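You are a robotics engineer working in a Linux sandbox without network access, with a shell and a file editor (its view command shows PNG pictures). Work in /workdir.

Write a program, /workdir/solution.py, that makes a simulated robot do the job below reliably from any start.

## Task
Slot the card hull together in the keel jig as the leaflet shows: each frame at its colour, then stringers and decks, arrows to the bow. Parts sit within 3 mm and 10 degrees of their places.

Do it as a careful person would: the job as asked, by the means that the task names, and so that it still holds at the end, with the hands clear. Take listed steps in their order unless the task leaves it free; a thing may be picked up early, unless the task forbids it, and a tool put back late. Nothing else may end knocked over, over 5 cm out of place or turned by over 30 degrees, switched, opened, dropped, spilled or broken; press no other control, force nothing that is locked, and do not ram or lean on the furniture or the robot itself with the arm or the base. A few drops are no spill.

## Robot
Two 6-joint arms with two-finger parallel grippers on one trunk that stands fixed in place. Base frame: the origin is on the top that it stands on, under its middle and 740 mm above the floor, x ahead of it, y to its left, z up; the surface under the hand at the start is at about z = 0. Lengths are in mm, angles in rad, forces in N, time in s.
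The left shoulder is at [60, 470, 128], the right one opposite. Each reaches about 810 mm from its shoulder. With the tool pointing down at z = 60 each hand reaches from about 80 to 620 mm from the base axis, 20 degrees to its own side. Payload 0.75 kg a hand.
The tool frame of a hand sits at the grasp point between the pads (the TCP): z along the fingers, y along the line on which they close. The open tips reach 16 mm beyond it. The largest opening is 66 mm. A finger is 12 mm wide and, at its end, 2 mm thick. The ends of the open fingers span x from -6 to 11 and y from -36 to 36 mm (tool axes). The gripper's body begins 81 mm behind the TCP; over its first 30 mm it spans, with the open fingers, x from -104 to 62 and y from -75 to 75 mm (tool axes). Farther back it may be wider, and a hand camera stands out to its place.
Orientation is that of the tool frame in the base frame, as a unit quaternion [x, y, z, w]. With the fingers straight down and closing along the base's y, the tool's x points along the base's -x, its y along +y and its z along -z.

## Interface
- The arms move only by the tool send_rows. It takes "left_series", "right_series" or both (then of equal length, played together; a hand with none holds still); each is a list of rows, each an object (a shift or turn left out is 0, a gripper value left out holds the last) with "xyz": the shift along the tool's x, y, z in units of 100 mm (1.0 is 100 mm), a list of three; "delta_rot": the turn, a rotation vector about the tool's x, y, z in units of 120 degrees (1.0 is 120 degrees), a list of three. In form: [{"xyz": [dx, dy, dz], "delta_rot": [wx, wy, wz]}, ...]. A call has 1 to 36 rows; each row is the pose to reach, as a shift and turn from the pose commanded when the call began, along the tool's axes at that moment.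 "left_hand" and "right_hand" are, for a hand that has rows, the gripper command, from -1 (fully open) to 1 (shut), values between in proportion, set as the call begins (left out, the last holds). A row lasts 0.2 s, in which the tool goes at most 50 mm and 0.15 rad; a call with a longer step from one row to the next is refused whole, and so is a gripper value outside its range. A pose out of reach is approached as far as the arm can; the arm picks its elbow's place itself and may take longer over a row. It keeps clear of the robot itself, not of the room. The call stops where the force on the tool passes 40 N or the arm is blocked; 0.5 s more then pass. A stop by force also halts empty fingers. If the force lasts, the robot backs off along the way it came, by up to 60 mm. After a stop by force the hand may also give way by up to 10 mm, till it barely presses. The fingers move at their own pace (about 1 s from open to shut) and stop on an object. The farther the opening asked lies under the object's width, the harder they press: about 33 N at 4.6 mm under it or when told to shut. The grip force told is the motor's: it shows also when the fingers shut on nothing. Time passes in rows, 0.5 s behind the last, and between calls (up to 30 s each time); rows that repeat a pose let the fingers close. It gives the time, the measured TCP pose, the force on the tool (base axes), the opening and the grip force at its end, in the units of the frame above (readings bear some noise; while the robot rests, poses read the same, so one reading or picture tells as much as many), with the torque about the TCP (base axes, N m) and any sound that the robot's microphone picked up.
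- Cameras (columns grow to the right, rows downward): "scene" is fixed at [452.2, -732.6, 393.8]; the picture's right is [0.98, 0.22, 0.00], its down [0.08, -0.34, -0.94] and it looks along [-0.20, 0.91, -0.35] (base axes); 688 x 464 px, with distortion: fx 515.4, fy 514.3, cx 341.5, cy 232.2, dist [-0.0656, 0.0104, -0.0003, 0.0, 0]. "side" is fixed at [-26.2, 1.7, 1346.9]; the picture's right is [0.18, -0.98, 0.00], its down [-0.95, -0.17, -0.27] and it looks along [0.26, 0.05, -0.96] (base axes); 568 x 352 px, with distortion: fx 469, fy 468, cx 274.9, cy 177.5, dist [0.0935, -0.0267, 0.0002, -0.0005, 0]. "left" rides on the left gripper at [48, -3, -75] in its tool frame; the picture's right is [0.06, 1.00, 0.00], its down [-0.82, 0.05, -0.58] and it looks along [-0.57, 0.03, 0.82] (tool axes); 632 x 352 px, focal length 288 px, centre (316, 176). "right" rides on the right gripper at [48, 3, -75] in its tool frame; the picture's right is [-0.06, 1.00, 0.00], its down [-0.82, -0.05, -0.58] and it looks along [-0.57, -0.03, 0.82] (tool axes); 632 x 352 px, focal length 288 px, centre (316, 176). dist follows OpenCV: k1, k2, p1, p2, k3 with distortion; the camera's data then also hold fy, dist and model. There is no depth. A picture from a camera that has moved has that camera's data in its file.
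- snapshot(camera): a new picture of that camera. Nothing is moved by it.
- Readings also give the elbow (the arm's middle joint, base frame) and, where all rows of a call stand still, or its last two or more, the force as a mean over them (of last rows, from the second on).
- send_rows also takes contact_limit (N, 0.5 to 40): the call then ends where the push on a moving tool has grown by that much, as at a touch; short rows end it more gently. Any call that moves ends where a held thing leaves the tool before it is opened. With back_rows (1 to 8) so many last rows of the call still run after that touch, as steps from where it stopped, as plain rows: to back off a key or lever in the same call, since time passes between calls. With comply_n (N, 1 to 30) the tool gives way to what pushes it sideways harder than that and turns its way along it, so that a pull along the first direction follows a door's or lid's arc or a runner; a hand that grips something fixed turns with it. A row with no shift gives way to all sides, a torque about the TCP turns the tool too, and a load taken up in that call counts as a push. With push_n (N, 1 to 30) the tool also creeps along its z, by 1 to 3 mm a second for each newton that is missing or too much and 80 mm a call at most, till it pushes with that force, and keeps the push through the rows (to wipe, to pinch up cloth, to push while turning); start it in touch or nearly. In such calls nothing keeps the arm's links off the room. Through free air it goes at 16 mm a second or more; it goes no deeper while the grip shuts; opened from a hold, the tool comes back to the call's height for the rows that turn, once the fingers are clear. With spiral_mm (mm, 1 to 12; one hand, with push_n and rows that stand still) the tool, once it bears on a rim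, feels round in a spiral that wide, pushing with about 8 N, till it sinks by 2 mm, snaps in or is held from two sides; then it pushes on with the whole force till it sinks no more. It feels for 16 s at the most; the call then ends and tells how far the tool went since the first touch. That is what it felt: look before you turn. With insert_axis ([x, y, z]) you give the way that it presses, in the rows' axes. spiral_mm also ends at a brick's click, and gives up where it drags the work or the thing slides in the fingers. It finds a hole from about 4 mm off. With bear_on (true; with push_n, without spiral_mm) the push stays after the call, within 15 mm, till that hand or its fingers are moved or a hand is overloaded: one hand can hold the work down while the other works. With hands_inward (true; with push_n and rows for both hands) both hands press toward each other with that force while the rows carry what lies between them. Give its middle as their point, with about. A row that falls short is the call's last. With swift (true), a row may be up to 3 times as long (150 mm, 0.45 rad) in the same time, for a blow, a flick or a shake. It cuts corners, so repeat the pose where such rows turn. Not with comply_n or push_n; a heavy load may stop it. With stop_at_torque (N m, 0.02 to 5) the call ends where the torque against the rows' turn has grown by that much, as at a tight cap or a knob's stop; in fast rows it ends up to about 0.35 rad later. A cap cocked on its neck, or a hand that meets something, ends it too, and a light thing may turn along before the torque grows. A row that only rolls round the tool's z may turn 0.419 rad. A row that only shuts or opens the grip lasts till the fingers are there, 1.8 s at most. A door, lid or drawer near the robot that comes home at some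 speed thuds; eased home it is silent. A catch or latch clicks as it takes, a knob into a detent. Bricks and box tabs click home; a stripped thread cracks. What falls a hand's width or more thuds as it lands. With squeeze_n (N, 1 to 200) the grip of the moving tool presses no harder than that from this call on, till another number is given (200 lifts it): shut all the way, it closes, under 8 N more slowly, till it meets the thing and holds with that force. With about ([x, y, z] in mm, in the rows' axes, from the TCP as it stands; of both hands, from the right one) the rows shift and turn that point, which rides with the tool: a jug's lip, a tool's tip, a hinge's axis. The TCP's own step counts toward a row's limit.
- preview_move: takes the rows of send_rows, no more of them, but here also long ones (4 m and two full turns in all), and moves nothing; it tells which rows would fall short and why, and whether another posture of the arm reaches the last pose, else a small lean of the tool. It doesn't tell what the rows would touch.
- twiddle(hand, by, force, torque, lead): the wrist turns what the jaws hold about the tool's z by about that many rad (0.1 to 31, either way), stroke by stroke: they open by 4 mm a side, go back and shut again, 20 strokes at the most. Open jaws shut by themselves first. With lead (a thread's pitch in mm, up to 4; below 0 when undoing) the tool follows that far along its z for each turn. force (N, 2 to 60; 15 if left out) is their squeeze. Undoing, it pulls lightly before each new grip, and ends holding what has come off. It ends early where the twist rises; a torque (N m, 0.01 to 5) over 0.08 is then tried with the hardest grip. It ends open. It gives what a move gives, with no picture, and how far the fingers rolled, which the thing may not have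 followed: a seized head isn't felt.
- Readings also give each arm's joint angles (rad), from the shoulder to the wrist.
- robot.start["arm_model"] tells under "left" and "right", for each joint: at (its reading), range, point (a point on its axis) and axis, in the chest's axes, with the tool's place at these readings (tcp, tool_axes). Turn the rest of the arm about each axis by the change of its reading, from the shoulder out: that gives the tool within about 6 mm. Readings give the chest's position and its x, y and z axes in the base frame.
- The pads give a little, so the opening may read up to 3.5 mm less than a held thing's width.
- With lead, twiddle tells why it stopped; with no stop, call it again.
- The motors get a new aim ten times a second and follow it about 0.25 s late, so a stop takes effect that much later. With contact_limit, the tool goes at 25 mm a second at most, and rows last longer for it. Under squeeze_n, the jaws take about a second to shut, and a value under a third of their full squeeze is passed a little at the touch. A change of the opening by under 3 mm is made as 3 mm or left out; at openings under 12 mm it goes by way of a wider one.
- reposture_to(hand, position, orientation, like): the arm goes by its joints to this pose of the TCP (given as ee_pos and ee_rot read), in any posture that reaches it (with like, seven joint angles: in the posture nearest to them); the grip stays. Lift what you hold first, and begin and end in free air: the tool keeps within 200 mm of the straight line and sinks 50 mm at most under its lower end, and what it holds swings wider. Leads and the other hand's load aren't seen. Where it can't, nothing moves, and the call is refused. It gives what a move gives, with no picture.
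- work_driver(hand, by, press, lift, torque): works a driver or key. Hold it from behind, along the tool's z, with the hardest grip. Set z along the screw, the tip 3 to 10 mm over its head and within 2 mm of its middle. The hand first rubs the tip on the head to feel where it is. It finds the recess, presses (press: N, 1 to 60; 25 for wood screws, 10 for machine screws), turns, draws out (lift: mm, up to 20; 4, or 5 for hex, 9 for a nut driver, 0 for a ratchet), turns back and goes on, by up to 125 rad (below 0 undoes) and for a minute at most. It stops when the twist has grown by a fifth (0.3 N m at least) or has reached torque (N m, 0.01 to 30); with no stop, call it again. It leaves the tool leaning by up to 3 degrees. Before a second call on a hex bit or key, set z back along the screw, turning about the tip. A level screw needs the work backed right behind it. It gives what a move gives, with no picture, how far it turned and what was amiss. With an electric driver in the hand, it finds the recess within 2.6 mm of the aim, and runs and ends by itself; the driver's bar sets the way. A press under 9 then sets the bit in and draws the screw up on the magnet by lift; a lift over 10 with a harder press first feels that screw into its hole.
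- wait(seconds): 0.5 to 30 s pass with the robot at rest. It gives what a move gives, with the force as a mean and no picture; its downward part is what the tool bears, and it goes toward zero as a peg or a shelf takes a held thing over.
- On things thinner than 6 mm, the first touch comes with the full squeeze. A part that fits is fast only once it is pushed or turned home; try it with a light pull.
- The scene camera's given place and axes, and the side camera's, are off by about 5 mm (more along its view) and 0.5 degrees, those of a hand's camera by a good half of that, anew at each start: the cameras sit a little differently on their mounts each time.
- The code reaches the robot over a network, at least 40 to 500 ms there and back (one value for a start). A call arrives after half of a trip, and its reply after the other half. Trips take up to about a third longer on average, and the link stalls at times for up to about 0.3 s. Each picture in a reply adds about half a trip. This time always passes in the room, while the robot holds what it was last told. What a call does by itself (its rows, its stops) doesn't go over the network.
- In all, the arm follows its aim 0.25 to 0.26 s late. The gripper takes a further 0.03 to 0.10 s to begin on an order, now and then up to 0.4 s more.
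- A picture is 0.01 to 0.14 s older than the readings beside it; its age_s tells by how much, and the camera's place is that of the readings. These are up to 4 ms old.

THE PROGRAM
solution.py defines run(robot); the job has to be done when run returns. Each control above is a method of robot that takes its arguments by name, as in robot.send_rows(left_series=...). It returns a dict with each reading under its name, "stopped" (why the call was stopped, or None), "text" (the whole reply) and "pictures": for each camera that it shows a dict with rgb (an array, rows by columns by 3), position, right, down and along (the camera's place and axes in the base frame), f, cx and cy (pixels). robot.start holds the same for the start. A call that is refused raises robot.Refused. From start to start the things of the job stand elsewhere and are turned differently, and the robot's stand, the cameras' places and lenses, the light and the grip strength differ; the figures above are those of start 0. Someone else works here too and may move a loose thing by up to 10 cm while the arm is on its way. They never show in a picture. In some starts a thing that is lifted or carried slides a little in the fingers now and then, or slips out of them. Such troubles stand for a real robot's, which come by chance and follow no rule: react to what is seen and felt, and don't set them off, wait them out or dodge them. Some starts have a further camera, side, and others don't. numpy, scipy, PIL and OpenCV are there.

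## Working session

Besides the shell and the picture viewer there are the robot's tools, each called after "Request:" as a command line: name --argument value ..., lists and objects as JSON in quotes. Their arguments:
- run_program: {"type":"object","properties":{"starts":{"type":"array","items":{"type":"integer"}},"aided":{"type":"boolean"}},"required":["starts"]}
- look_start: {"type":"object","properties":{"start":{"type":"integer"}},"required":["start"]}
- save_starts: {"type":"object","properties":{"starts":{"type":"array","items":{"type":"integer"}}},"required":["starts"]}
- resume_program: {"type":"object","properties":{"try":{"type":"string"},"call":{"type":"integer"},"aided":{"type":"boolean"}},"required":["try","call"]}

Start 0 reads:
time: 0.0
left_ee_pos: [325.0, 140.8, 221.2]
left_ee_rot: [0.0, 1.0, 0.005, -0.004]
left_force: [-1.4, 0.3, -0.5]
left_wrist_torque: [0.03, 0.02, -0.03]
left_opening: 65.9
left_grip_force: 0.1
left_joint angles: [0.894, 0.225, 0.0, 1.299, 0.0, 1.628, 0.892]
left_elbow: [137.9, 373.1, 406.9]
right_ee_pos: [333.6, -119.4, 221.1]
right_ee_rot: [-0.001, 1.0, -0.005, -0.003]
right_force: [0.0, -0.7, -0.6]
right_wrist_torque: [0.01, -0.05, -0.03]
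right_opening: 65.9
right_grip_force: 0.1
right_joint angles: [0.908, 0.309, 0.0, 1.176, 0.0, 1.669, 0.906]
right_elbow: [150.9, -353.0, 396.0]
chest position: [-0.2, -0.2, 128.0]
chest axes: [[1.0, 0.0004, 0.0], [-0.0004, 1.0, 0.0], [0.0, 0.0, 1.0]]
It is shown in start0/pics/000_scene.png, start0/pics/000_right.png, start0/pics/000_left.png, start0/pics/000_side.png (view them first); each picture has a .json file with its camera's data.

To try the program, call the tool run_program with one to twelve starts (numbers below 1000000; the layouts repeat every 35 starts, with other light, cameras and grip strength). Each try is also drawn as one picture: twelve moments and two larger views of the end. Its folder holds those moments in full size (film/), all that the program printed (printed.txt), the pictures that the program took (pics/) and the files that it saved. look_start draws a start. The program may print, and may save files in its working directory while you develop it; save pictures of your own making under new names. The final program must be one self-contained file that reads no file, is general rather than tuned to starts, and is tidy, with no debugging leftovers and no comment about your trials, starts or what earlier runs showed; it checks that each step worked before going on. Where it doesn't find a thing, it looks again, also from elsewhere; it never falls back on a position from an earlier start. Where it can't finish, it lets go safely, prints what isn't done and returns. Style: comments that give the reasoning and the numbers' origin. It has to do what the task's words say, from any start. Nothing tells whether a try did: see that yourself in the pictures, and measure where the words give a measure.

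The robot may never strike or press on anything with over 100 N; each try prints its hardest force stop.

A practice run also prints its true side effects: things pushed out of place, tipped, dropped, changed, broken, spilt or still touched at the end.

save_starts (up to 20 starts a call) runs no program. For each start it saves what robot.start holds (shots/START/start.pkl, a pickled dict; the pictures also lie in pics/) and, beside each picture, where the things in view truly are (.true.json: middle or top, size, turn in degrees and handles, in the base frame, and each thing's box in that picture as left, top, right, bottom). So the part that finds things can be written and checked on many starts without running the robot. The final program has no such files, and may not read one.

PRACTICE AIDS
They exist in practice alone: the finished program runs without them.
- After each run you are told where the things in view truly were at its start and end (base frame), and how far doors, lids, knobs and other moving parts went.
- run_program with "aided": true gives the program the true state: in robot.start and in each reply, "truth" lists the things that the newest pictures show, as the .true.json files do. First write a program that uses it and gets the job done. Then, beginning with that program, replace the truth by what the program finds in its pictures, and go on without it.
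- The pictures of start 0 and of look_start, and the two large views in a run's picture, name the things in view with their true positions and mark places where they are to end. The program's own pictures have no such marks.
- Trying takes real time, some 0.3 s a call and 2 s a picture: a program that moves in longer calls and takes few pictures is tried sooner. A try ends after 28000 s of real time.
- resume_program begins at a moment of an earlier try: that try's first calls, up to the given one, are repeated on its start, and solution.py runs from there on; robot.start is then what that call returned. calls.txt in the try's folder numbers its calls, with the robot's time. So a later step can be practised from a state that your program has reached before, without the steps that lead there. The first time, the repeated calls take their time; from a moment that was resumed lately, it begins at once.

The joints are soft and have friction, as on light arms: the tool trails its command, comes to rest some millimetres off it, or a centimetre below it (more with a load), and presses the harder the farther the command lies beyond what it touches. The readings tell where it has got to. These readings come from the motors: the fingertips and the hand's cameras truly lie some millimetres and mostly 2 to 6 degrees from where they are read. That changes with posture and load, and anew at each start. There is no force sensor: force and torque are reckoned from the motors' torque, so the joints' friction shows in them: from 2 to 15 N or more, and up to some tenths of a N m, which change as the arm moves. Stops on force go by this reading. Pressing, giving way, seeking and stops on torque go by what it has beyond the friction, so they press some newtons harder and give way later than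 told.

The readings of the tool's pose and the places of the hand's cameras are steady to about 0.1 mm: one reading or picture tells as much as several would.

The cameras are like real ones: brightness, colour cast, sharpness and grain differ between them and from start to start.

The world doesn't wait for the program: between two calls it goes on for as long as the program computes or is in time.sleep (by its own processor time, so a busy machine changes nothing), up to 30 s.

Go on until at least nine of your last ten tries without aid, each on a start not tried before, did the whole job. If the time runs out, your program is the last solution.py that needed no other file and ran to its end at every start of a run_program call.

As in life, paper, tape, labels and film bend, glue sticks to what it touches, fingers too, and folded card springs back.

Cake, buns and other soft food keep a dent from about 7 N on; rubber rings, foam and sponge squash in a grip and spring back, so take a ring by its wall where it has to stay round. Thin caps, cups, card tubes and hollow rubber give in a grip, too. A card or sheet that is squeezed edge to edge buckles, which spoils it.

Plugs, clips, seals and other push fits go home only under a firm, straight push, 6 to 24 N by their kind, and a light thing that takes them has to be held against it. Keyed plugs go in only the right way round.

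```bash
cd /workdir; ls -laR . | head -60; cat start0/pics/*.json; nproc; free -g; python3 -c "import cv2, scipy, numpy; print(cv2.__version__, scipy.__version__, numpy.__version__)"; pip list 2>/dev/null
```

```text
.:
total 16
drwxr-xr-x  4 agent agent 4096 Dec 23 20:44 .
drwxr-xr-x 22 root  root  4096 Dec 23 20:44 ..
drwxr-xr-x  2 agent agent 4096 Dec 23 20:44 pics
drwxr-xr-x  3 agent agent 4096 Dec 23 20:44 start0

./pics:
total 8
drwxr-xr-x 2 agent agent 4096 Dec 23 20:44 .
drwxr-xr-x 4 agent agent 4096 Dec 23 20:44 ..

./start0:
total 12
drwxr-xr-x 3 agent agent 4096 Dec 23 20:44 .
drwxr-xr-x 4 agent agent 4096 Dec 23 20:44 ..
drwxr-xr-x 2 agent agent 4096 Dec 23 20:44 pics

./start0/pics:
total 1316
drwxr-xr-x 2 agent agent   4096 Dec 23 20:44 .
drwxr-xr-x 3 agent agent   4096 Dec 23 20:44 ..
-rw-r--r-- 1 agent agent    195 Jan  1  1970 000_left.json
-rw-r--r-- 1 agent agent 296216 Jan  1  1970 000_left.png
-rw-r--r-- 1 agent agent    197 Jan  1  1970 000_right.json
-rw-r--r-- 1 agent agent 293160 Jan  1  1970 000_right.png
-rw-r--r-- 1 agent agent    271 Jan  1  1970 000_scene.json
-rw-r--r-- 1 agent agent 406147 Jan  1  1970 000_scene.png
-rw-r--r-- 1 agent agent    272 Jan  1  1970 000_side.json
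-rw-r--r-- 1 agent agent 317303 Jan  1  1970 000_side.png
{"position": [277.0, 137.8, 295.9], "right": [-0.0565, 0.9983, 0.0086], "down": [0.8201, 0.0415, 0.5707], "along": [0.5694, 0.0393, -0.8212], "f": 287.5, "cx": 316.0, "cy": 176.0, "age_s": 0.065}{"position": [286.4, -115.3, 297.2], "right": [0.0605, 0.9981, -0.0114], "down": [0.8201, -0.0433, 0.5705], "along": [0.5689, -0.0438, -0.8212], "f": 287.5, "cx": 316.0, "cy": 176.0, "age_s": 0.07}{"position": [452.2, -732.6, 393.8], "right": [0.9761, 0.2175, 0.0], "down": [0.0758, -0.3401, -0.9373], "along": [-0.2039, 0.9149, -0.3485], "f": 515.4, "cx": 341.5, "cy": 232.2, "fy": 514.3, "dist": [-0.0656, 0.0104, -0.0003, 0.0, 0], "model": "radial", "age_s": 0.064}{"position": [-26.2, 1.7, 1346.9], "right": [0.1806, -0.9836, 0.0], "down": [-0.9478, -0.174, -0.2673], "along": [0.2629, 0.0483, -0.9636], "f": 469.0, "cx": 274.9, "cy": 177.5, "fy": 468.0, "dist": [0.0935, -0.0267, 0.0002, -0.0005, 0], "model": "radial", "age_s": 0.069}2
               total        used        free      shared  buff/cache   available
Mem:               3           0           3           0           0           3
Swap:              0           0           0
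4.12.0 1.16.1 2.3.5
```

View /workdir/start0/pics/000_scene.png

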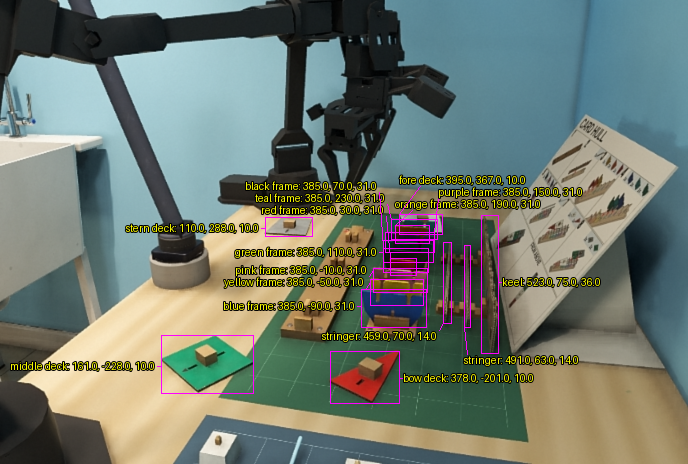

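View /workdir/start0/pics/000_right.png

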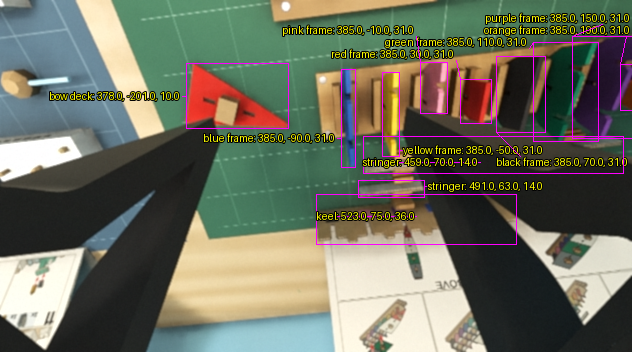

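View /workdir/start0/pics/000_left.png

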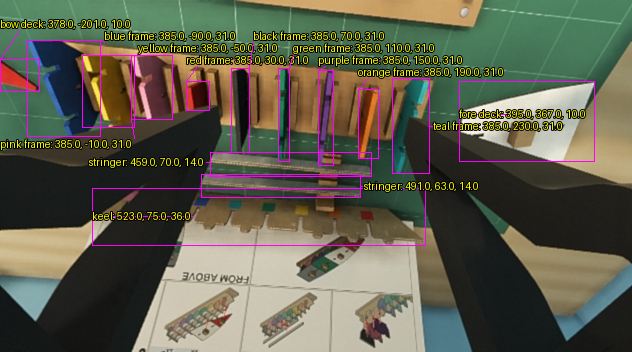

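View /workdir/start0/pics/000_side.png

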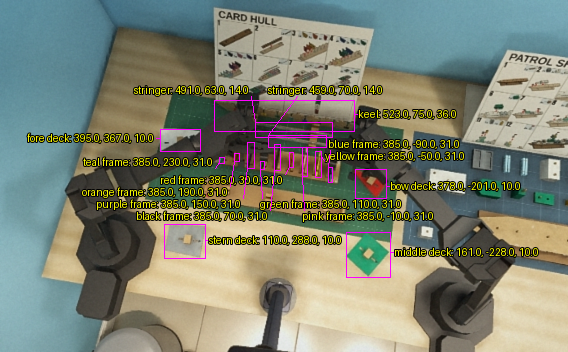

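Request:
save_starts --starts '[0,1,2,3,4,5,6,7,8,9,10,11,12,13,14,15,16,17,18,19]'

```text
shots/0: start.pkl, pics/000_scene.true.json, pics/000_right.true.json, pics/000_left.true.json, pics/000_side.true.json
shots/1: start.pkl, pics/000_scene.true.json, pics/000_right.true.json, pics/000_left.true.json, pics/000_side.true.json
shots/2: start.pkl, pics/000_scene.true.json, pics/000_right.true.json, pics/000_left.true.json, pics/000_side.true.json
shots/3: start.pkl, pics/000_scene.true.json, pics/000_right.true.json, pics/000_left.true.json, pics/000_side.true.json
shots/4: start.pkl, pics/000_scene.true.json, pics/000_right.true.json, pics/000_left.true.json, pics/000_side.true.json
shots/5: start.pkl, pics/000_scene.true.json, pics/000_right.true.json, pics/000_left.true.json, pics/000_side.true.json
shots/6: start.pkl, pics/000_scene.true.json, pics/000_right.true.json, pics/000_left.true.json, pics/000_side.true.json
shots/7: start.pkl, pics/000_scene.true.json, pics/000_right.true.json, pics/000_left.true.json, pics/000_side.true.json
shots/8: start.pkl, pics/000_scene.true.json, pics/000_right.true.json, pics/000_left.true.json, pics/000_side.true.json
shots/9: start.pkl, pics/000_scene.true.json, pics/000_right.true.json, pics/000_left.true.json, pics/000_side.true.json
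shots/10: start.pkl, pics/000_scene.true.json, pics/000_right.true.json, pics/000_left.true.json, pics/000_side.true.json
shots/11: start.pkl, pics/000_scene.true.json, pics/000_right.true.json, pics/000_left.true.json, pics/000_side.true.json
shots/12: start.pkl, pics/000_scene.true.json, pics/000_right.true.json, pics/000_left.true.json, pics/000_side.true.json
shots/13: start.pkl, pics/000_scene.true.json, pics/000_right.true.json, pics/000_left.true.json, pics/000_side.true.json
shots/14: start.pkl, pics/000_scene.true.json, pics/000_right.true.json, pics/000_left.true.json, pics/000_side.true.json
shots/15: start.pkl, pics/000_scene.true.json, pics/000_right.true.json, pics/000_left.true.json, pics/000_side.true.json
shots/16: start.pkl, pics/000_scene.true.json, pics/000_right.true.json, pics/000_left.true.json, pics/000_side.true.json
shots/17: start.pkl, pics/000_scene.true.json, pics/000_right.true.json, pics/000_left.true.json, pics/000_side.true.json
shots/18: start.pkl, pics/000_scene.true.json, pics/000_right.true.json, pics/000_left.true.json, pics/000_side.true.json
shots/19: start.pkl, pics/000_scene.true.json, pics/000_right.true.json, pics/000_left.true.json, pics/000_side.true.json
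```

```bash
cd /workdir; ls -la shots/0 shots/0/pics; cat shots/0/pics/000_scene.true.json; echo; python3 -c "
import pickle
d=pickle.load(open('shots/0/start.pkl','rb'))
for k,v in d.items():
    if k=='pictures':
        for c,p in v.items(): print(c,{a:(b if a!='rgb' else b.shape) for a,b in p.items()})
    else: print(k,':',v)
"
```

```text
shots/0:
total 2844
drwxr-xr-x  3 agent agent    4096 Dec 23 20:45 .
drwxr-xr-x 22 agent agent    4096 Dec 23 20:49 ..
drwxr-xr-x  2 agent agent    4096 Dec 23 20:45 pics
-rw-r--r--  1 agent agent 2897527 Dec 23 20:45 start.pkl

shots/0/pics:
total 1316
drwxr-xr-x 2 agent agent   4096 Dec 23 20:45 .
drwxr-xr-x 3 agent agent   4096 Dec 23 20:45 ..
-rw-r--r-- 1 agent agent    195 Jan  1  1970 000_left.json
-rw-r--r-- 1 agent agent 293635 Jan  1  1970 000_left.png
-rw-r--r-- 1 agent agent   2576 Jan  1  1970 000_left.true.json
-rw-r--r-- 1 agent agent    197 Jan  1  1970 000_right.json
-rw-r--r-- 1 agent agent 289399 Jan  1  1970 000_right.png
-rw-r--r-- 1 agent agent   2527 Jan  1  1970 000_right.true.json
-rw-r--r-- 1 agent agent    271 Jan  1  1970 000_scene.json
-rw-r--r-- 1 agent agent 404310 Jan  1  1970 000_scene.png
-rw-r--r-- 1 agent agent   2652 Jan  1  1970 000_scene.true.json
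-rw-r--r-- 1 agent agent    272 Jan  1  1970 000_side.json
-rw-r--r-- 1 agent agent 311727 Jan  1  1970 000_side.png
-rw-r--r-- 1 agent agent   2652 Jan  1  1970 000_side.true.json
{"time_s": 0.0, "things": [{"name": "keel", "centre": [523.0, 75.0, 36.0], "size": [420.0, 4.0, 60.0], "yaw": -90.0, "tilt": 0, "foot_top_z": [6.0, 66.0], "box": [481, 215, 498, 353]}, {"name": "red frame", "centre": [385.0, 30.0, 31.0], "size": [4.0, 42.0, 50.0], "yaw": -90.0, "tilt": 0, "foot_top_z": [6.0, 56.0], "box": [390, 258, 416, 275]}, {"name": "orange frame", "centre": [385.0, 190.0, 31.0], "size": [4.0, 64.0, 50.0], "yaw": -90.0, "tilt": 0, "foot_top_z": [6.0, 56.0], "box": [395, 225, 429, 243]}, {"name": "yellow frame", "centre": [385.0, -50.0, 31.0], "size": [4.0, 78.0, 50.0], "yaw": -90.0, "tilt": 0, "foot_top_z": [6.0, 56.0], "box": [370, 279, 423, 305]}, {"name": "green frame", "centre": [385.0, 110.0, 31.0], "size": [4.0, 88.0, 50.0], "yaw": -90.0, "tilt": 0, "foot_top_z": [6.0, 56.0], "box": [383, 240, 433, 262]}, {"name": "teal frame", "centre": [385.0, 230.0, 31.0], "size": [4.0, 92.0, 50.0], "yaw": -90.0, "tilt": 0, "foot_top_z": [6.0, 56.0], "box": [391, 219, 437, 239]}, {"name": "blue frame", "centre": [385.0, -90.0, 31.0], "size": [4.0, 92.0, 50.0], "yaw": -90.0, "tilt": 0, "foot_top_z": [6.0, 56.0], "box": [361, 289, 426, 327]}, {"name": "purple frame", "centre": [385.0, 150.0, 31.0], "size": [4.0, 90.0, 50.0], "yaw": -90.0, "tilt": 0, "foot_top_z": [6.0, 56.0], "box": [385, 232, 434, 252]}, {"name": "pink frame", "centre": [385.0, -10.0, 31.0], "size": [4.0, 84.0, 50.0], "yaw": -90.0, "tilt": 0, "foot_top_z": [6.0, 56.0], "box": [373, 268, 427, 292]}, {"name": "black frame", "centre": [385.0, 70.0, 31.0], "size": [4.0, 76.0, 50.0], "yaw": -90.0, "tilt": 0, "foot_top_z":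 [6.0, 56.0], "box": [383, 248, 428, 272]}, {"name": "stringer", "centre": [459.0, 70.0, 14.0], "size": [285.0, 4.0, 16.0], "yaw": -90.0, "tilt": 0, "foot_top_z": [6.0, 22.0], "box": [443, 242, 451, 323]}, {"name": "stringer", "centre": [491.0, 63.0, 14.0], "size": [285.0, 4.0, 16.0], "yaw": -90.0, "tilt": 0, "foot_top_z": [6.0, 22.0], "box": [464, 245, 470, 327]}, {"name": "bow deck", "centre": [378.0, -201.0, 10.0], "size": [104.0, 63.0, 19.0], "yaw": -116.0, "tilt": 0, "foot_top_z": [0.0, 19.0], "box": [330, 351, 399, 403]}, {"name": "fore deck", "centre": [395.0, 367.0, 10.0], "size": [124.0, 92.0, 19.0], "yaw": 103.0, "tilt": 0, "foot_top_z": [0.0, 19.0], "box": [399, 214, 442, 234]}, {"name": "middle deck", "centre": [161.0, -228.0, 10.0], "size": [82.0, 92.0, 19.0], "yaw": 58.0, "tilt": 0, "foot_top_z": [0.0, 19.0], "box": [161, 335, 253, 393]}, {"name": "stern deck", "centre": [110.0, 288.0, 10.0], "size": [102.0, 90.0, 19.0], "yaw": 93.0, "tilt": 0, "foot_top_z": [0.0, 19.0], "box": [265, 217, 312, 236]}]}
stopped : None
text : time: 0.0
left_ee_pos: [325.0, 140.8, 221.2]
left_ee_rot: [0.0, 1.0, 0.005, -0.004]
left_force: [-1.4, 0.3, -0.5]
left_wrist_torque: [0.03, 0.02, -0.03]
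left_opening: 65.9
left_grip_force: 0.1
left_joint angles: [0.894, 0.225, 0.0, 1.299, 0.0, 1.628, 0.892]
left_elbow: [137.9, 373.1, 406.9]
right_ee_pos: [333.6, -119.4, 221.1]
right_ee_rot: [-0.001, 1.0, -0.005, -0.003]
right_force: [0.0, -0.7, -0.6]
right_wrist_torque: [0.01, -0.05, -0.03]
right_opening: 65.9
right_grip_force: 0.1
right_joint angles: [0.908, 0.309, 0.0, 1.176, 0.0, 1.669, 0.906]
right_elbow: [150.9, -353.0, 396.0]
chest position: [-0.2, -0.2, 128.0]
chest axes: [[1.0, 0.0004, 0.0], [-0.0004, 1.0, 0.0], [0.0, 0.0, 1.0]]
time : 0.0
left_ee_pos : [325.0, 140.8, 221.2]
left_ee_rot : [0.0, 1.0, 0.005, -0.004]
left_force : [-1.4, 0.3, -0.5]
left_wrist_torque : [0.03, 0.02, -0.03]
left_opening : 65.9
left_grip_force : 0.1
left_joint angles : [0.894, 0.225, 0.0, 1.299, 0.0, 1.628, 0.892]
left_elbow : [137.9, 373.1, 406.9]
right_ee_pos : [333.6, -119.4, 221.1]
right_ee_rot : [-0.001, 1.0, -0.005, -0.003]
right_force : [0.0, -0.7, -0.6]
right_wrist_torque : [0.01, -0.05, -0.03]
right_opening : 65.9
right_grip_force : 0.1
right_joint angles : [0.908, 0.309, 0.0, 1.176, 0.0, 1.669, 0.906]
right_elbow : [150.9, -353.0, 396.0]
chest position : [-0.2, -0.2, 128.0]
chest axes : [[1.0, 0.0004, 0.0], [-0.0004, 1.0, 0.0], [0.0, 0.0, 1.0]]
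scene {'position': array([ 452.2, -732.6,  393.8]), 'right': array([0.9761, 0.2175, 0.    ]), 'down': array([ 0.0758, -0.3401, -0.9373]), 'along': array([-0.2039,  0.9149, -0.3485]), 'f': 515.4, 'cx': 341.5, 'cy': 232.2, 'fy': 514.3, 'dist': array([-0.0656,  0.0104, -0.0003,  0.    ,  0.    ]), 'model': 'radial', 'age_s': 0.064, 'rgb': (464, 688, 3)}
right {'position': array([ 286.4, -115.3,  297.2]), 'right': array([ 0.0605,  0.9981, -0.0114]), 'down': array([ 0.8201, -0.0433,  0.5705]), 'along': array([ 0.5689, -0.0438, -0.8212]), 'f': 287.5, 'cx': 316.0, 'cy': 176.0, 'age_s': 0.07, 'rgb': (352, 632, 3)}
left {'position': array([277. , 137.8, 295.9]), 'right': array([-0.0565,  0.9983,  0.0086]), 'down': array([0.8201, 0.0415, 0.5707]), 'along': array([ 0.5694,  0.0393, -0.8212]), 'f': 287.5, 'cx': 316.0, 'cy': 176.0, 'age_s': 0.065, 'rgb': (352, 632, 3)}
side {'position': array([ -26.2,    1.7, 1346.9]), 'right': array([ 0.1806, -0.9836,  0.    ]), 'down': array([-0.9478, -0.174 , -0.2673]), 'along': array([ 0.2629,  0.0483, -0.9636]), 'f': 469.0, 'cx': 274.9, 'cy': 177.5, 'fy': 468.0, 'dist': array([ 0.0935, -0.0267,  0.0002, -0.0005,  0.    ]), 'model': 'radial', 'age_s': 0.069, 'rgb': (352, 568, 3)}
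arm_model : {'left': {'at': [0.89291, 0.2255, 0.0, 1.29922, 0.00017, 1.62787, 0.89099], 'range': [[-3.05433, 3.05433], [-1.81514, 1.22173], [0.0, 0.0], [0.03491, 3.10669], [-3.05433, 3.05433], [-1.8326, 2.19911], [-3.05433, 3.05433]], 'point': [[60.0, 470.0, -48.0], [60.0, 470.0, 0.0], [60.0, 470.0, 0.0], [138.5, 372.5, 279.1], [263.8, 216.9, 288.3], [326.4, 139.1, 292.9], [325.7, 140.0, 188.2]], 'axis': [[0.0, 0.0, -1.0], [0.7789, 0.6271, 0.0], [0.0, 0.0, 0.0], [0.7789, 0.6271, 0.0], [-0.6265, 0.7781, -0.0459], [0.7789, 0.6271, -0.0001], [0.007, -0.0086, 0.9999]], 'slides': [False, False, False, False, False, False, False], 'tcp': [325.1, 140.8, 93.2], 'tool_axes': [[-1.0, 0.0011, 0.0062], [0.0012, 1.0, 0.0086], [-0.0062, 0.0086, -0.9999]]}, 'right': {'at': [0.90844, 0.3098, 0.0, 1.17688, -0.00052, 1.66766, 0.90635], 'range': [[-3.05433, 3.05433], [-1.81514, 1.22173], [0.0, 0.0], [0.03491, 3.10669], [-3.05433, 3.05433], [-1.8326, 2.19911], [-3.05433, 3.05433]], 'point': [[60.0, -470.0, -48.0], [60.0, -470.0, 0.0], [60.0, -470.0, 0.0], [151.1, -353.2, 267.6], [273.7, -196.0, 284.4], [335.0, -117.4, 292.8], [334.2, -118.5, 188.1]], 'axis': [[0.0, 0.0, 1.0], [-0.7885, 0.615, 0.0], [0.0, 0.0, 0.0], [-0.7885, 0.615, 0.0], [0.6128, 0.7857, 0.084], [-0.7885, 0.6151, -0.0005], [-0.0075, -0.0104, -0.9999]], 'slides': [False, False, False, False, False, False, False], 'tcp': [333.6, -119.5, 93.1], 'tool_axes': [[-1.0, -0.0012, 0.0067], [-0.0012, 0.9999, -0.0104], [-0.0067, -0.0104, -0.9999]]}}
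```

Request:
save_starts --starts '[20,21,22,23,24,25,26,27,28,29,30,31,32,33,34]'

```text
shots/20: start.pkl, pics/000_scene.true.json, pics/000_right.true.json, pics/000_left.true.json, pics/000_side.true.json
shots/21: start.pkl, pics/000_scene.true.json, pics/000_right.true.json, pics/000_left.true.json, pics/000_side.true.json
shots/22: start.pkl, pics/000_scene.true.json, pics/000_right.true.json, pics/000_left.true.json, pics/000_side.true.json
shots/23: start.pkl, pics/000_scene.true.json, pics/000_right.true.json, pics/000_left.true.json, pics/000_side.true.json
shots/24: start.pkl, pics/000_scene.true.json, pics/000_right.true.json, pics/000_left.true.json, pics/000_side.true.json
shots/25: start.pkl, pics/000_scene.true.json, pics/000_right.true.json, pics/000_left.true.json, pics/000_side.true.json
shots/26: start.pkl, pics/000_scene.true.json, pics/000_right.true.json, pics/000_left.true.json, pics/000_side.true.json
shots/27: start.pkl, pics/000_scene.true.json, pics/000_right.true.json, pics/000_left.true.json, pics/000_side.true.json
shots/28: start.pkl, pics/000_scene.true.json, pics/000_right.true.json, pics/000_left.true.json, pics/000_side.true.json
shots/29: start.pkl, pics/000_scene.true.json, pics/000_right.true.json, pics/000_left.true.json, pics/000_side.true.json
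shots/30: start.pkl, pics/000_scene.true.json, pics/000_right.true.json, pics/000_left.true.json, pics/000_side.true.json
shots/31: start.pkl, pics/000_scene.true.json, pics/000_right.true.json, pics/000_left.true.json, pics/000_side.true.json
shots/32: start.pkl, pics/000_scene.true.json, pics/000_right.true.json, pics/000_left.true.json, pics/000_side.true.json
shots/33: start.pkl, pics/000_scene.true.json, pics/000_right.true.json, pics/000_left.true.json, pics/000_side.true.json
shots/34: start.pkl, pics/000_scene.true.json, pics/000_right.true.json, pics/000_left.true.json, pics/000_side.true.json
```

```bash
cd /workdir; mkdir -p v; python3 -c "
import cv2
for c in ['scene','left','right','side']:
    im=cv2.imread(f'shots/0/pics/000_{c}.png')
    cv2.imwrite(f'v/s0_{c}.png',cv2.resize(im,None,fx=2.5,fy=2.5,interpolation=cv2.INTER_CUBIC))
"
python3 -c "
import json,pickle,os
for s in range(35):
    t={}
    st=pickle.load(open(f'shots/{s}/start.pkl','rb'))
    print('---',s,list(st['pictures'].keys()), st['left_ee_pos'], st['right_ee_pos'], st['pictures']['scene']['position'], st['pictures']['left']['f'],st['pictures']['right']['f'], st['pictures']['left']['rgb'].shape, st['chest position'])
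    d=json.load(open(f'shots/{s}/pics/000_scene.true.json'))
    print('; '.join(f\"{x['name'].split()[0]} {x['centre'][0]:.0f},{x['centre'][1]:.0f},{x['centre'][2]:.0f} {x['yaw']:.0f}\" for x in d['things']))
"
```

```text
--- 0 ['scene', 'right', 'left', 'side'] [325.0, 140.8, 221.2] [333.6, -119.4, 221.1] [ 452.2 -732.6  393.8] 287.5 287.5 (352, 632, 3) [-0.2, -0.2, 128.0]
keel 523,75,36 -90; red 385,30,31 -90; orange 385,190,31 -90; yellow 385,-50,31 -90; green 385,110,31 -90; teal 385,230,31 -90; blue 385,-90,31 -90; purple 385,150,31 -90; pink 385,-10,31 -90; black 385,70,31 -90; stringer 459,70,14 -90; stringer 491,63,14 -90; bow 378,-201,10 -116; fore 395,367,10 103; middle 161,-228,10 58; stern 110,288,10 93
--- 1 ['scene', 'right', 'left', 'side'] [320.9, 149.9, 220.4] [318.7, -153.9, 221.5] [-186.1 -666.9  488.5] 287.5 287.5 (352, 632, 3) [-0.1, -0.1, 128.2]
keel 523,75,36 -90; red 385,30,31 -90; orange 385,190,31 -90; yellow 385,-50,31 -90; green 385,110,31 -90; teal 385,230,31 -90; blue 385,-90,31 -90; purple 385,150,31 -90; pink 385,-10,31 -90; black 385,70,31 -90; stringer 459,70,14 -90; stringer 491,70,14 -90; bow 433,-274,10 -73; fore 378,323,10 158; middle 102,-114,10 140; stern 146,270,10 -74
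--- 2 ['scene', 'right', 'left', 'side'] [339.7, 102.2, 220.4] [325.8, -138.3, 220.6] [ 247.9 -849.8  347.5] 287.5 287.5 (352, 632, 3) [0.1, -0.1, 128.0]
keel 523,25,36 -90; red 385,-20,31 -90; orange 385,140,31 -90; yellow 385,-100,31 -90; green 385,60,31 -90; teal 385,180,31 -90; blue 385,-140,31 -90; purple 385,100,31 -90; pink 385,-60,31 -90; black 385,20,31 -90; stringer 459,20,14 -90; stringer 491,20,14 -90; bow 284,-304,10 -78; fore 474,383,10 86; middle 94,-96,10 78; stern 187,273,10 -9
--- 3 ['scene', 'right', 'left', 'side'] [340.3, 98.5, 219.9] [358.2, -215.6, 222.0] [  245.9 -1164.4   479.2] 287.5 287.5 (352, 632, 3) [-0.1, 0.2, 127.6]
keel 473,25,36 -90; red 335,-20,31 -90; orange 335,140,31 -90; yellow 335,-100,31 -90; green 335,60,31 -90; teal 335,180,31 -90; blue 335,-140,31 -90; purple 335,100,31 -90; pink 335,-60,31 -90; black 335,20,31 -90; stringer 409,20,14 -90; stringer 441,20,14 -90; bow 415,-253,10 -90; fore 422,339,10 -13; middle 202,-298,10 104; stern 168,317,10 33
--- 4 ['scene', 'right', 'left', 'side'] [333.2, 121.2, 221.0] [322.0, -147.0, 221.1] [ 281.4 -863.6  346.5] 287.5 287.5 (352, 632, 3) [-0.0, 0.0, 127.9]
keel 523,25,36 -90; red 385,-20,31 -90; orange 385,140,31 -90; yellow 385,-100,31 -90; green 385,60,31 -90; teal 385,180,31 -90; blue 385,-140,31 -90; purple 385,100,31 -90; pink 385,-60,31 -90; black 385,20,31 -90; stringer 459,20,14 -90; stringer 491,20,14 -90; bow 448,-270,10 -53; fore 412,283,10 -25; middle 80,-116,10 60; stern 205,283,10 50
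--- 5 ['scene', 'right', 'left', 'side'] [327.5, 135.9, 220.8] [342.0, -89.8, 219.9] [ 500.7 -728.4  378.4] 287.5 287.5 (352, 632, 3) [0.0, -0.0, 127.9]
keel 473,75,36 -90; red 335,30,31 -90; orange 335,190,31 -90; yellow 335,-50,31 -90; green 335,110,31 -90; teal 335,230,31 -90; blue 335,-90,31 -90; purple 335,150,31 -90; pink 335,-10,31 -90; black 335,70,31 -90; stringer 409,70,14 -90; stringer 441,70,14 -90; bow 357,-222,10 157; fore 377,471,10 -110; middle 153,-208,10 -66; stern 149,327,10 8
--- 6 ['scene', 'right', 'left', 'side'] [338.4, 105.7, 219.9] [322.9, -144.7, 221.4] [ 278.  -797.8  314. ] 287.5 287.5 (352, 632, 3) [-0.0, 0.0, 128.1]
keel 473,25,36 -90; red 335,-20,31 -90; orange 335,140,31 -90; yellow 335,-100,31 -90; green 335,60,31 -90; teal 335,180,31 -90; blue 335,-140,31 -90; purple 335,100,31 -90; pink 335,-60,31 -90; black 335,20,31 -90; stringer 409,20,14 -90; stringer 441,20,14 -90; bow 327,-238,10 -56; fore 361,383,10 96; middle 135,-231,10 111; stern 193,359,10 145
--- 7 ['scene', 'right', 'left', 'side'] [360.3, 213.7, 221.0] [333.7, -118.6, 220.5] [ 461.1 -715.7  360.2] 287.5 287.5 (352, 632, 3) [0.0, -0.0, 127.9]
keel 523,75,36 -90; red 385,30,31 -90; orange 385,190,31 -90; yellow 385,-50,31 -90; green 385,110,31 -90; teal 385,230,31 -90; blue 385,-90,31 -90; purple 385,150,31 -90; pink 385,-10,31 -90; black 385,70,31 -90; stringer 459,70,14 -90; stringer 491,70,14 -90; bow 322,-189,10 73; fore 392,401,10 84; middle 160,-92,10 93; stern 218,418,10 -43
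--- 8 ['scene', 'right', 'left', 'side'] [332.6, 122.6, 258.4] [297.4, -192.8, 284.9] [  99.7 -743.1  487.9] 287.5 287.5 (352, 632, 3) [-0.0, -0.0, 128.0]
keel 523,25,36 -90; red 385,-20,31 -90; orange 385,140,31 -90; yellow 385,-100,31 -90; green 385,60,31 -90; teal 385,180,31 -90; blue 385,-140,31 -90; purple 385,100,31 -90; pink 385,-60,31 -90; black 385,20,31 -90; stringer 459,20,14 -90; stringer 491,20,14 -90; bow 379,-231,10 -100; fore 380,399,10 47; middle 114,-262,10 72; stern 123,239,10 126
--- 9 ['scene', 'right', 'left', 'side'] [334.3, 116.8, 220.2] [370.7, -193.9, 221.5] [-302.  -661.   393.6] 287.5 287.5 (352, 632, 3) [-0.0, -0.1, 128.2]
keel 473,25,36 -90; red 335,-20,31 -90; orange 335,140,31 -90; yellow 335,-100,31 -90; green 335,60,31 -90; teal 335,180,31 -90; blue 335,-140,31 -90; purple 335,100,31 -90; pink 335,-60,31 -90; black 335,20,31 -90; stringer 409,20,14 -90; stringer 441,20,14 -90; bow 373,-280,10 114; fore 283,355,10 72; middle 138,-257,10 74; stern 119,285,10 -108
--- 10 ['scene', 'right', 'left', 'side'] [332.0, 124.0, 220.2] [326.4, -136.8, 220.4] [-302.1 -623.9  342.9] 287.5 287.5 (352, 632, 3) [-0.1, 0.1, 128.1]
keel 473,25,36 -90; red 335,-20,31 -90; orange 335,140,31 -90; yellow 335,-100,31 -90; green 335,60,31 -90; teal 335,180,31 -90; blue 335,-140,31 -90; purple 335,100,31 -90; pink 335,-60,31 -90; black 335,20,31 -90; stringer 409,20,14 -90; stringer 441,20,14 -90; bow 295,-239,10 -173; fore 352,346,10 -52; middle 98,-274,10 138; stern 86,300,10 -25
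--- 11 ['scene', 'right', 'left', 'side'] [297.3, 193.0, 258.5] [340.9, -95.7, 219.6] [ 189.2 -684.4  434.4] 287.5 287.5 (352, 632, 3) [0.1, -0.0, 128.0]
keel 523,125,36 -90; red 385,80,31 -90; orange 385,240,31 -90; yellow 385,0,31 -90; green 385,160,31 -90; teal 385,280,31 -90; blue 385,-40,31 -90; purple 385,200,31 -90; pink 385,40,31 -90; black 385,120,31 -90; stringer 459,120,14 -90; stringer 491,120,14 -90; bow 432,-119,10 -126; fore 398,387,10 173; middle 148,-145,10 6; stern 208,389,10 137
--- 12 ['scene', 'right', 'left', 'side'] [369.4, 197.2, 221.0] [339.7, -100.2, 220.3] [ 404.4 -695.9  390.4] 287.5 287.5 (352, 632, 3) [-0.2, -0.1, 128.1]
keel 473,125,36 -90; red 335,80,31 -90; orange 335,240,31 -90; yellow 335,0,31 -90; green 335,160,31 -90; teal 335,280,31 -90; blue 335,-40,31 -90; purple 335,200,31 -90; pink 335,40,31 -90; black 335,120,31 -90; stringer 409,120,14 -90; stringer 441,120,14 -90; bow 303,-178,10 -148; fore 311,435,10 38; middle 102,-146,10 -148; stern 25,232,10 151
--- 13 ['scene', 'right', 'left', 'side'] [324.7, 142.8, 258.1] [369.9, -195.7, 221.0] [ 475.8 -736.9  427.7] 287.5 287.5 (352, 632, 3) [0.0, -0.1, 127.9]
keel 473,75,36 -90; red 335,30,31 -90; orange 335,190,31 -90; yellow 335,-50,31 -90; green 335,110,31 -90; teal 335,230,31 -90; blue 335,-90,31 -90; purple 335,150,31 -90; pink 335,-10,31 -90; black 335,70,31 -90; stringer 409,70,14 -90; stringer 441,70,14 -90; bow 295,-247,10 78; fore 271,407,10 -32; middle 138,-271,10 -72; stern 115,129,10 46
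--- 14 ['scene', 'right', 'left', 'side'] [335.3, 114.1, 220.7] [315.0, -161.6, 221.0] [ 283.4 -809.9  498.6] 287.5 287.5 (352, 632, 3) [0.0, -0.1, 128.2]
keel 473,25,36 -90; red 335,-20,31 -90; orange 335,140,31 -90; yellow 335,-100,31 -90; green 335,60,31 -90; teal 335,180,31 -90; blue 335,-140,31 -90; purple 335,100,31 -90; pink 335,-60,31 -90; black 335,20,31 -90; stringer 409,20,14 -90; stringer 441,20,14 -90; bow 347,-299,10 59; fore 465,348,10 -23; middle 87,-269,10 120; stern 110,294,10 114
--- 15 ['scene', 'right', 'left', 'side'] [320.0, 151.7, 220.8] [319.8, -153.5, 261.8] [-308.3 -550.6  538.2] 287.5 287.5 (352, 632, 3) [-0.0, -0.0, 128.2]
keel 523,75,36 -90; red 385,30,31 -90; orange 385,190,31 -90; yellow 385,-50,31 -90; green 385,110,31 -90; teal 385,230,31 -90; blue 385,-90,31 -90; purple 385,150,31 -90; pink 385,-10,31 -90; black 385,70,31 -90; stringer 459,70,14 -90; stringer 491,70,14 -90; bow 469,-247,10 -128; fore 378,386,10 30; middle 289,-251,10 67; stern 139,255,10 -167
--- 16 ['scene', 'right', 'left', 'side'] [340.7, 96.5, 220.3] [303.5, -184.0, 301.4] [-225.8 -622.9  463.8] 287.5 287.5 (352, 632, 3) [-0.1, 0.1, 128.1]
keel 473,25,36 -90; red 335,-20,31 -90; orange 335,140,31 -90; yellow 335,-100,31 -90; green 335,60,31 -90; teal 335,180,31 -90; blue 335,-140,31 -90; purple 335,100,31 -90; pink 335,-60,31 -90; black 335,20,31 -90; stringer 409,20,14 -90; stringer 441,20,14 -90; bow 351,-228,10 67; fore 382,304,10 -56; middle 145,-245,10 89; stern 89,240,10 52
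--- 17 ['scene', 'right', 'left', 'side'] [279.2, 79.7, 275.8] [351.2, -227.5, 248.6] [-558.  -815.   563.6] 287.5 287.5 (352, 632, 3) [0.1, 0.0, 128.1]
keel 473,25,36 -90; red 335,-20,31 -90; orange 335,140,31 -90; yellow 335,-100,31 -90; green 335,60,31 -90; teal 335,180,31 -90; blue 335,-140,31 -90; purple 335,100,31 -90; pink 335,-60,31 -90; black 335,20,31 -90; stringer 409,20,14 -90; stringer 441,20,14 -90; bow 193,-243,10 -139; fore 425,398,10 -74; middle 69,-141,10 92; stern 92,267,10 -127
--- 18 ['scene', 'right', 'left', 'side'] [341.1, 96.4, 220.0] [324.6, -141.1, 221.1] [-606.4 -757.1  634.4] 287.5 287.5 (352, 632, 3) [0.0, -0.0, 128.0]
keel 473,25,36 -90; red 335,-20,31 -90; orange 335,140,31 -90; yellow 335,-100,31 -90; green 335,60,31 -90; teal 335,180,31 -90; blue 335,-140,31 -90; purple 335,100,31 -90; pink 335,-60,31 -90; black 335,20,31 -90; stringer 409,12,14 -90; stringer 441,20,14 -90; bow 370,-261,10 144; fore 395,329,10 -58; middle 119,-274,10 -27; stern 165,328,10 -5
--- 19 ['scene', 'right', 'left', 'side'] [323.9, 143.9, 258.5] [323.1, -145.2, 263.2] [ 414.3 -777.9  420.7] 287.5 287.5 (352, 632, 3) [0.0, -0.1, 128.0]
keel 523,25,36 -90; red 385,-20,31 -90; orange 385,140,31 -90; yellow 385,-100,31 -90; green 385,60,31 -90; teal 385,180,31 -90; blue 385,-140,31 -90; purple 385,100,31 -90; pink 385,-60,31 -90; black 385,20,31 -90; stringer 459,20,14 -90; stringer 491,20,14 -90; bow 439,-219,10 -70; fore 458,331,10 96; middle 109,-260,10 -88; stern 248,319,10 -138
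--- 20 ['scene', 'right', 'left', 'side'] [341.5, 94.6, 220.3] [314.4, -164.1, 283.8] [ 165.  -824.7  461.1] 287.5 287.5 (352, 632, 3) [0.0, 0.1, 128.0]
keel 473,25,36 -90; red 335,-20,31 -90; orange 335,140,31 -90; yellow 335,-100,31 -90; green 335,60,31 -90; teal 335,180,31 -90; blue 335,-140,31 -90; purple 335,100,31 -90; pink 335,-60,31 -90; black 335,20,31 -90; stringer 409,20,14 -90; stringer 441,20,14 -90; bow 243,-325,10 -32; fore 389,333,10 72; middle 78,-223,10 0; stern 101,281,10 165
--- 21 ['scene', 'right', 'left', 'side'] [345.5, 78.4, 219.8] [319.0, -154.6, 275.0] [ 399.9 -813.7  412.1] 287.5 287.5 (352, 632, 3) [-0.1, -0.0, 128.0]
keel 523,25,36 -90; red 385,-20,31 -90; orange 385,140,31 -90; yellow 385,-100,31 -90; green 385,60,31 -90; teal 385,180,31 -90; blue 385,-140,31 -90; purple 385,100,31 -90; pink 385,-60,31 -90; black 385,20,31 -90; stringer 459,20,14 -90; stringer 491,20,14 -90; bow 352,-294,10 -106; fore 379,403,10 160; middle 59,-151,10 52; stern 110,291,10 -91
--- 22 ['scene', 'right', 'left', 'side'] [369.9, 196.2, 221.5] [283.4, -59.3, 265.7] [ 170.3 -700.5  443.8] 287.5 287.5 (352, 632, 3) [0.2, 0.1, 127.9]
keel 523,75,36 -90; red 385,30,31 -90; orange 385,190,31 -90; yellow 385,-50,31 -90; green 385,110,31 -90; teal 385,230,31 -90; blue 385,-90,31 -90; purple 385,150,31 -90; pink 385,-10,31 -90; black 385,70,31 -90; stringer 459,70,14 -90; stringer 491,70,14 -90; bow 427,-163,10 -22; fore 387,351,10 27; middle 104,-167,10 152; stern 207,486,10 149
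--- 23 ['scene', 'right', 'left', 'side'] [369.8, 195.7, 221.2] [278.6, -81.1, 271.7] [ 109.8 -743.4  409.8] 287.5 287.5 (352, 632, 3) [-0.1, -0.1, 128.0]
keel 523,75,36 -90; red 385,30,31 -90; orange 385,190,31 -90; yellow 385,-50,31 -90; green 385,110,31 -90; teal 385,230,31 -90; blue 385,-90,31 -90; purple 385,150,31 -90; pink 385,-10,31 -90; black 385,70,31 -90; stringer 459,70,14 -90; stringer 491,70,14 -90; bow 372,-227,10 79; fore 359,332,10 105; middle 134,-202,10 -93; stern 157,261,10 -85
--- 24 ['scene', 'right', 'left', 'side'] [327.1, 136.6, 220.4] [329.3, -130.7, 220.8] [-346.  -596.3  337.2] 287.5 287.5 (352, 632, 3) [0.0, -0.0, 127.9]
keel 473,25,36 -90; red 335,-20,31 -90; orange 335,140,31 -90; yellow 335,-100,31 -90; green 335,60,31 -90; teal 335,180,31 -90; blue 335,-140,31 -90; purple 335,100,31 -90; pink 335,-60,31 -90; black 335,20,31 -90; stringer 409,20,14 -90; stringer 441,20,14 -90; bow 374,-218,10 -29; fore 340,439,10 -41; middle 206,-278,10 52; stern 49,307,10 69
--- 25 ['scene', 'right', 'left', 'side'] [340.2, 100.3, 241.0] [300.5, -187.9, 303.4] [ 204.2 -778.4  522.5] 287.5 287.5 (352, 632, 3) [0.0, 0.1, 128.0]
keel 523,25,36 -90; red 385,-20,31 -90; orange 385,140,31 -90; yellow 385,-100,31 -90; green 385,60,31 -90; teal 385,180,31 -90; blue 385,-140,31 -90; purple 385,100,31 -90; pink 385,-60,31 -90; black 385,20,31 -90; stringer 459,20,14 -90; stringer 491,20,14 -90; bow 365,-282,10 -57; fore 492,364,10 -139; middle 196,-296,10 -13; stern 251,322,10 64
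--- 26 ['scene', 'right', 'left', 'side'] [369.2, 198.0, 221.8] [341.1, -94.0, 220.5] [-343.8 -496.7  559.5] 287.5 287.5 (352, 632, 3) [-0.2, -0.0, 127.8]
keel 473,125,36 -90; red 335,80,31 -90; orange 335,240,31 -90; yellow 335,0,31 -90; green 335,160,31 -90; teal 335,280,31 -90; blue 335,-40,31 -90; purple 335,200,31 -90; pink 335,40,31 -90; black 335,120,31 -90; stringer 409,120,14 -90; stringer 441,120,14 -90; bow 431,-179,10 148; fore 341,413,10 -173; middle 78,-128,10 125; stern 21,216,10 110
--- 27 ['scene', 'right', 'left', 'side'] [320.8, 149.9, 221.3] [329.5, -130.5, 221.2] [ 181.8 -762.1  470. ] 287.5 287.5 (352, 632, 3) [-0.1, 0.1, 128.0]
keel 523,25,36 -90; red 385,-20,31 -90; orange 385,140,31 -90; yellow 385,-100,31 -90; green 385,60,31 -90; teal 385,180,31 -90; blue 385,-140,31 -90; purple 385,100,31 -90; pink 385,-60,31 -90; black 385,20,31 -90; stringer 459,20,14 -90; stringer 491,20,14 -90; bow 369,-236,10 -142; fore 425,283,10 -179; middle 170,-114,10 53; stern 171,329,10 64
--- 28 ['scene', 'right', 'left', 'side'] [358.0, 216.6, 220.9] [346.8, -69.5, 219.8] [ 282.2 -678.5  450.9] 287.5 287.5 (352, 632, 3) [0.0, -0.1, 127.9]
keel 473,125,36 -90; red 335,80,31 -90; orange 335,240,31 -90; yellow 335,0,31 -90; green 335,160,31 -90; teal 335,280,31 -90; blue 335,-40,31 -90; purple 335,200,31 -90; pink 335,40,31 -90; black 335,120,31 -90; stringer 409,120,14 -90; stringer 441,120,14 -90; bow 257,-171,10 -141; fore 241,428,10 -175; middle 98,-141,10 76; stern 66,299,10 -89
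--- 29 ['scene', 'right', 'left', 'side'] [330.9, 126.7, 265.6] [321.9, -148.2, 271.4] [-298.4 -575.8  455. ] 287.5 287.5 (352, 632, 3) [0.0, 0.1, 128.0]
keel 523,25,36 -90; red 385,-20,31 -90; orange 385,140,31 -90; yellow 385,-100,31 -90; green 385,60,31 -90; teal 385,180,31 -90; blue 385,-140,31 -90; purple 385,100,31 -90; pink 385,-60,31 -90; black 385,20,31 -90; stringer 459,20,14 -90; stringer 491,20,14 -90; bow 368,-293,10 12; fore 354,350,10 113; middle 206,-307,10 140; stern 144,310,10 4
--- 30 ['scene', 'right', 'left', 'side'] [316.9, 159.5, 288.8] [330.2, -128.4, 265.0] [ 527.1 -787.6  382.8] 287.5 287.5 (352, 632, 3) [0.0, 0.1, 128.0]
keel 473,75,36 -90; red 335,30,31 -90; orange 335,190,31 -90; yellow 335,-50,31 -90; green 335,110,31 -90; teal 335,230,31 -90; blue 335,-90,31 -90; purple 335,150,31 -90; pink 335,-10,31 -90; black 335,70,31 -90; stringer 409,70,14 -90; stringer 455,77,14 -90; bow 472,-245,10 167; fore 333,458,10 -111; middle 240,-221,10 -99; stern 79,268,10 103
--- 31 ['scene', 'right', 'left', 'side'] [325.8, 140.2, 221.1] [328.7, -131.3, 220.7] [ 578.  -759.6  346. ] 287.5 287.5 (352, 632, 3) [-0.0, -0.1, 128.0]
keel 523,75,36 -90; red 385,30,31 -90; orange 385,190,31 -90; yellow 385,-50,31 -90; green 385,110,31 -90; teal 385,230,31 -90; blue 385,-90,31 -90; purple 385,150,31 -90; pink 385,-10,31 -90; black 385,70,31 -90; stringer 459,70,14 -90; stringer 491,70,14 -90; bow 423,-235,10 -128; fore 409,358,10 -60; middle 182,-245,10 65; stern 255,394,10 92
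--- 32 ['scene', 'right', 'left', 'side'] [319.1, 154.5, 270.0] [313.3, -165.2, 262.6] [ 449.3 -790.6  448.8] 287.5 287.5 (352, 632, 3) [-0.0, 0.0, 128.0]
keel 473,25,36 -90; red 335,-20,31 -90; orange 335,140,31 -90; yellow 335,-100,31 -90; green 335,60,31 -90; teal 335,180,31 -90; blue 335,-140,31 -90; purple 335,100,31 -90; pink 335,-60,31 -90; black 335,20,31 -90; stringer 409,20,14 -90; stringer 441,20,14 -90; bow 354,-195,10 -1; fore 435,345,10 -170; middle 24,-270,10 -37; stern 91,325,10 -176
--- 33 ['scene', 'right', 'left', 'side'] [348.2, 67.3, 219.6] [319.3, -153.8, 264.4] [  91.2 -841.2  317.2] 287.5 287.5 (352, 632, 3) [-0.1, 0.2, 128.2]
keel 473,25,36 -90; red 335,-20,31 -90; orange 335,140,31 -90; yellow 335,-100,31 -90; green 335,60,31 -90; teal 335,180,31 -90; blue 335,-140,31 -90; purple 335,100,31 -90; pink 335,-60,31 -90; black 335,20,31 -90; stringer 409,20,14 -90; stringer 441,20,14 -90; bow 378,-288,10 168; fore 431,330,10 -74; middle 181,-266,10 -105; stern 109,227,10 -76
--- 34 ['scene', 'right', 'left', 'side'] [326.2, 139.8, 276.4] [322.3, -147.2, 268.1] [ 497.1 -704.   424.1] 287.5 287.5 (352, 632, 3) [0.1, 0.0, 128.1]
keel 523,75,36 -90; red 385,30,31 -90; orange 385,190,31 -90; yellow 385,-50,31 -90; green 385,110,31 -90; teal 385,230,31 -90; blue 385,-90,31 -90; purple 385,150,31 -90; pink 385,-10,31 -90; black 385,70,31 -90; stringer 459,70,14 -90; stringer 491,70,14 -90; bow 348,-202,10 55; fore 411,400,10 -12; middle 120,-149,10 154; stern 124,176,10 1
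```

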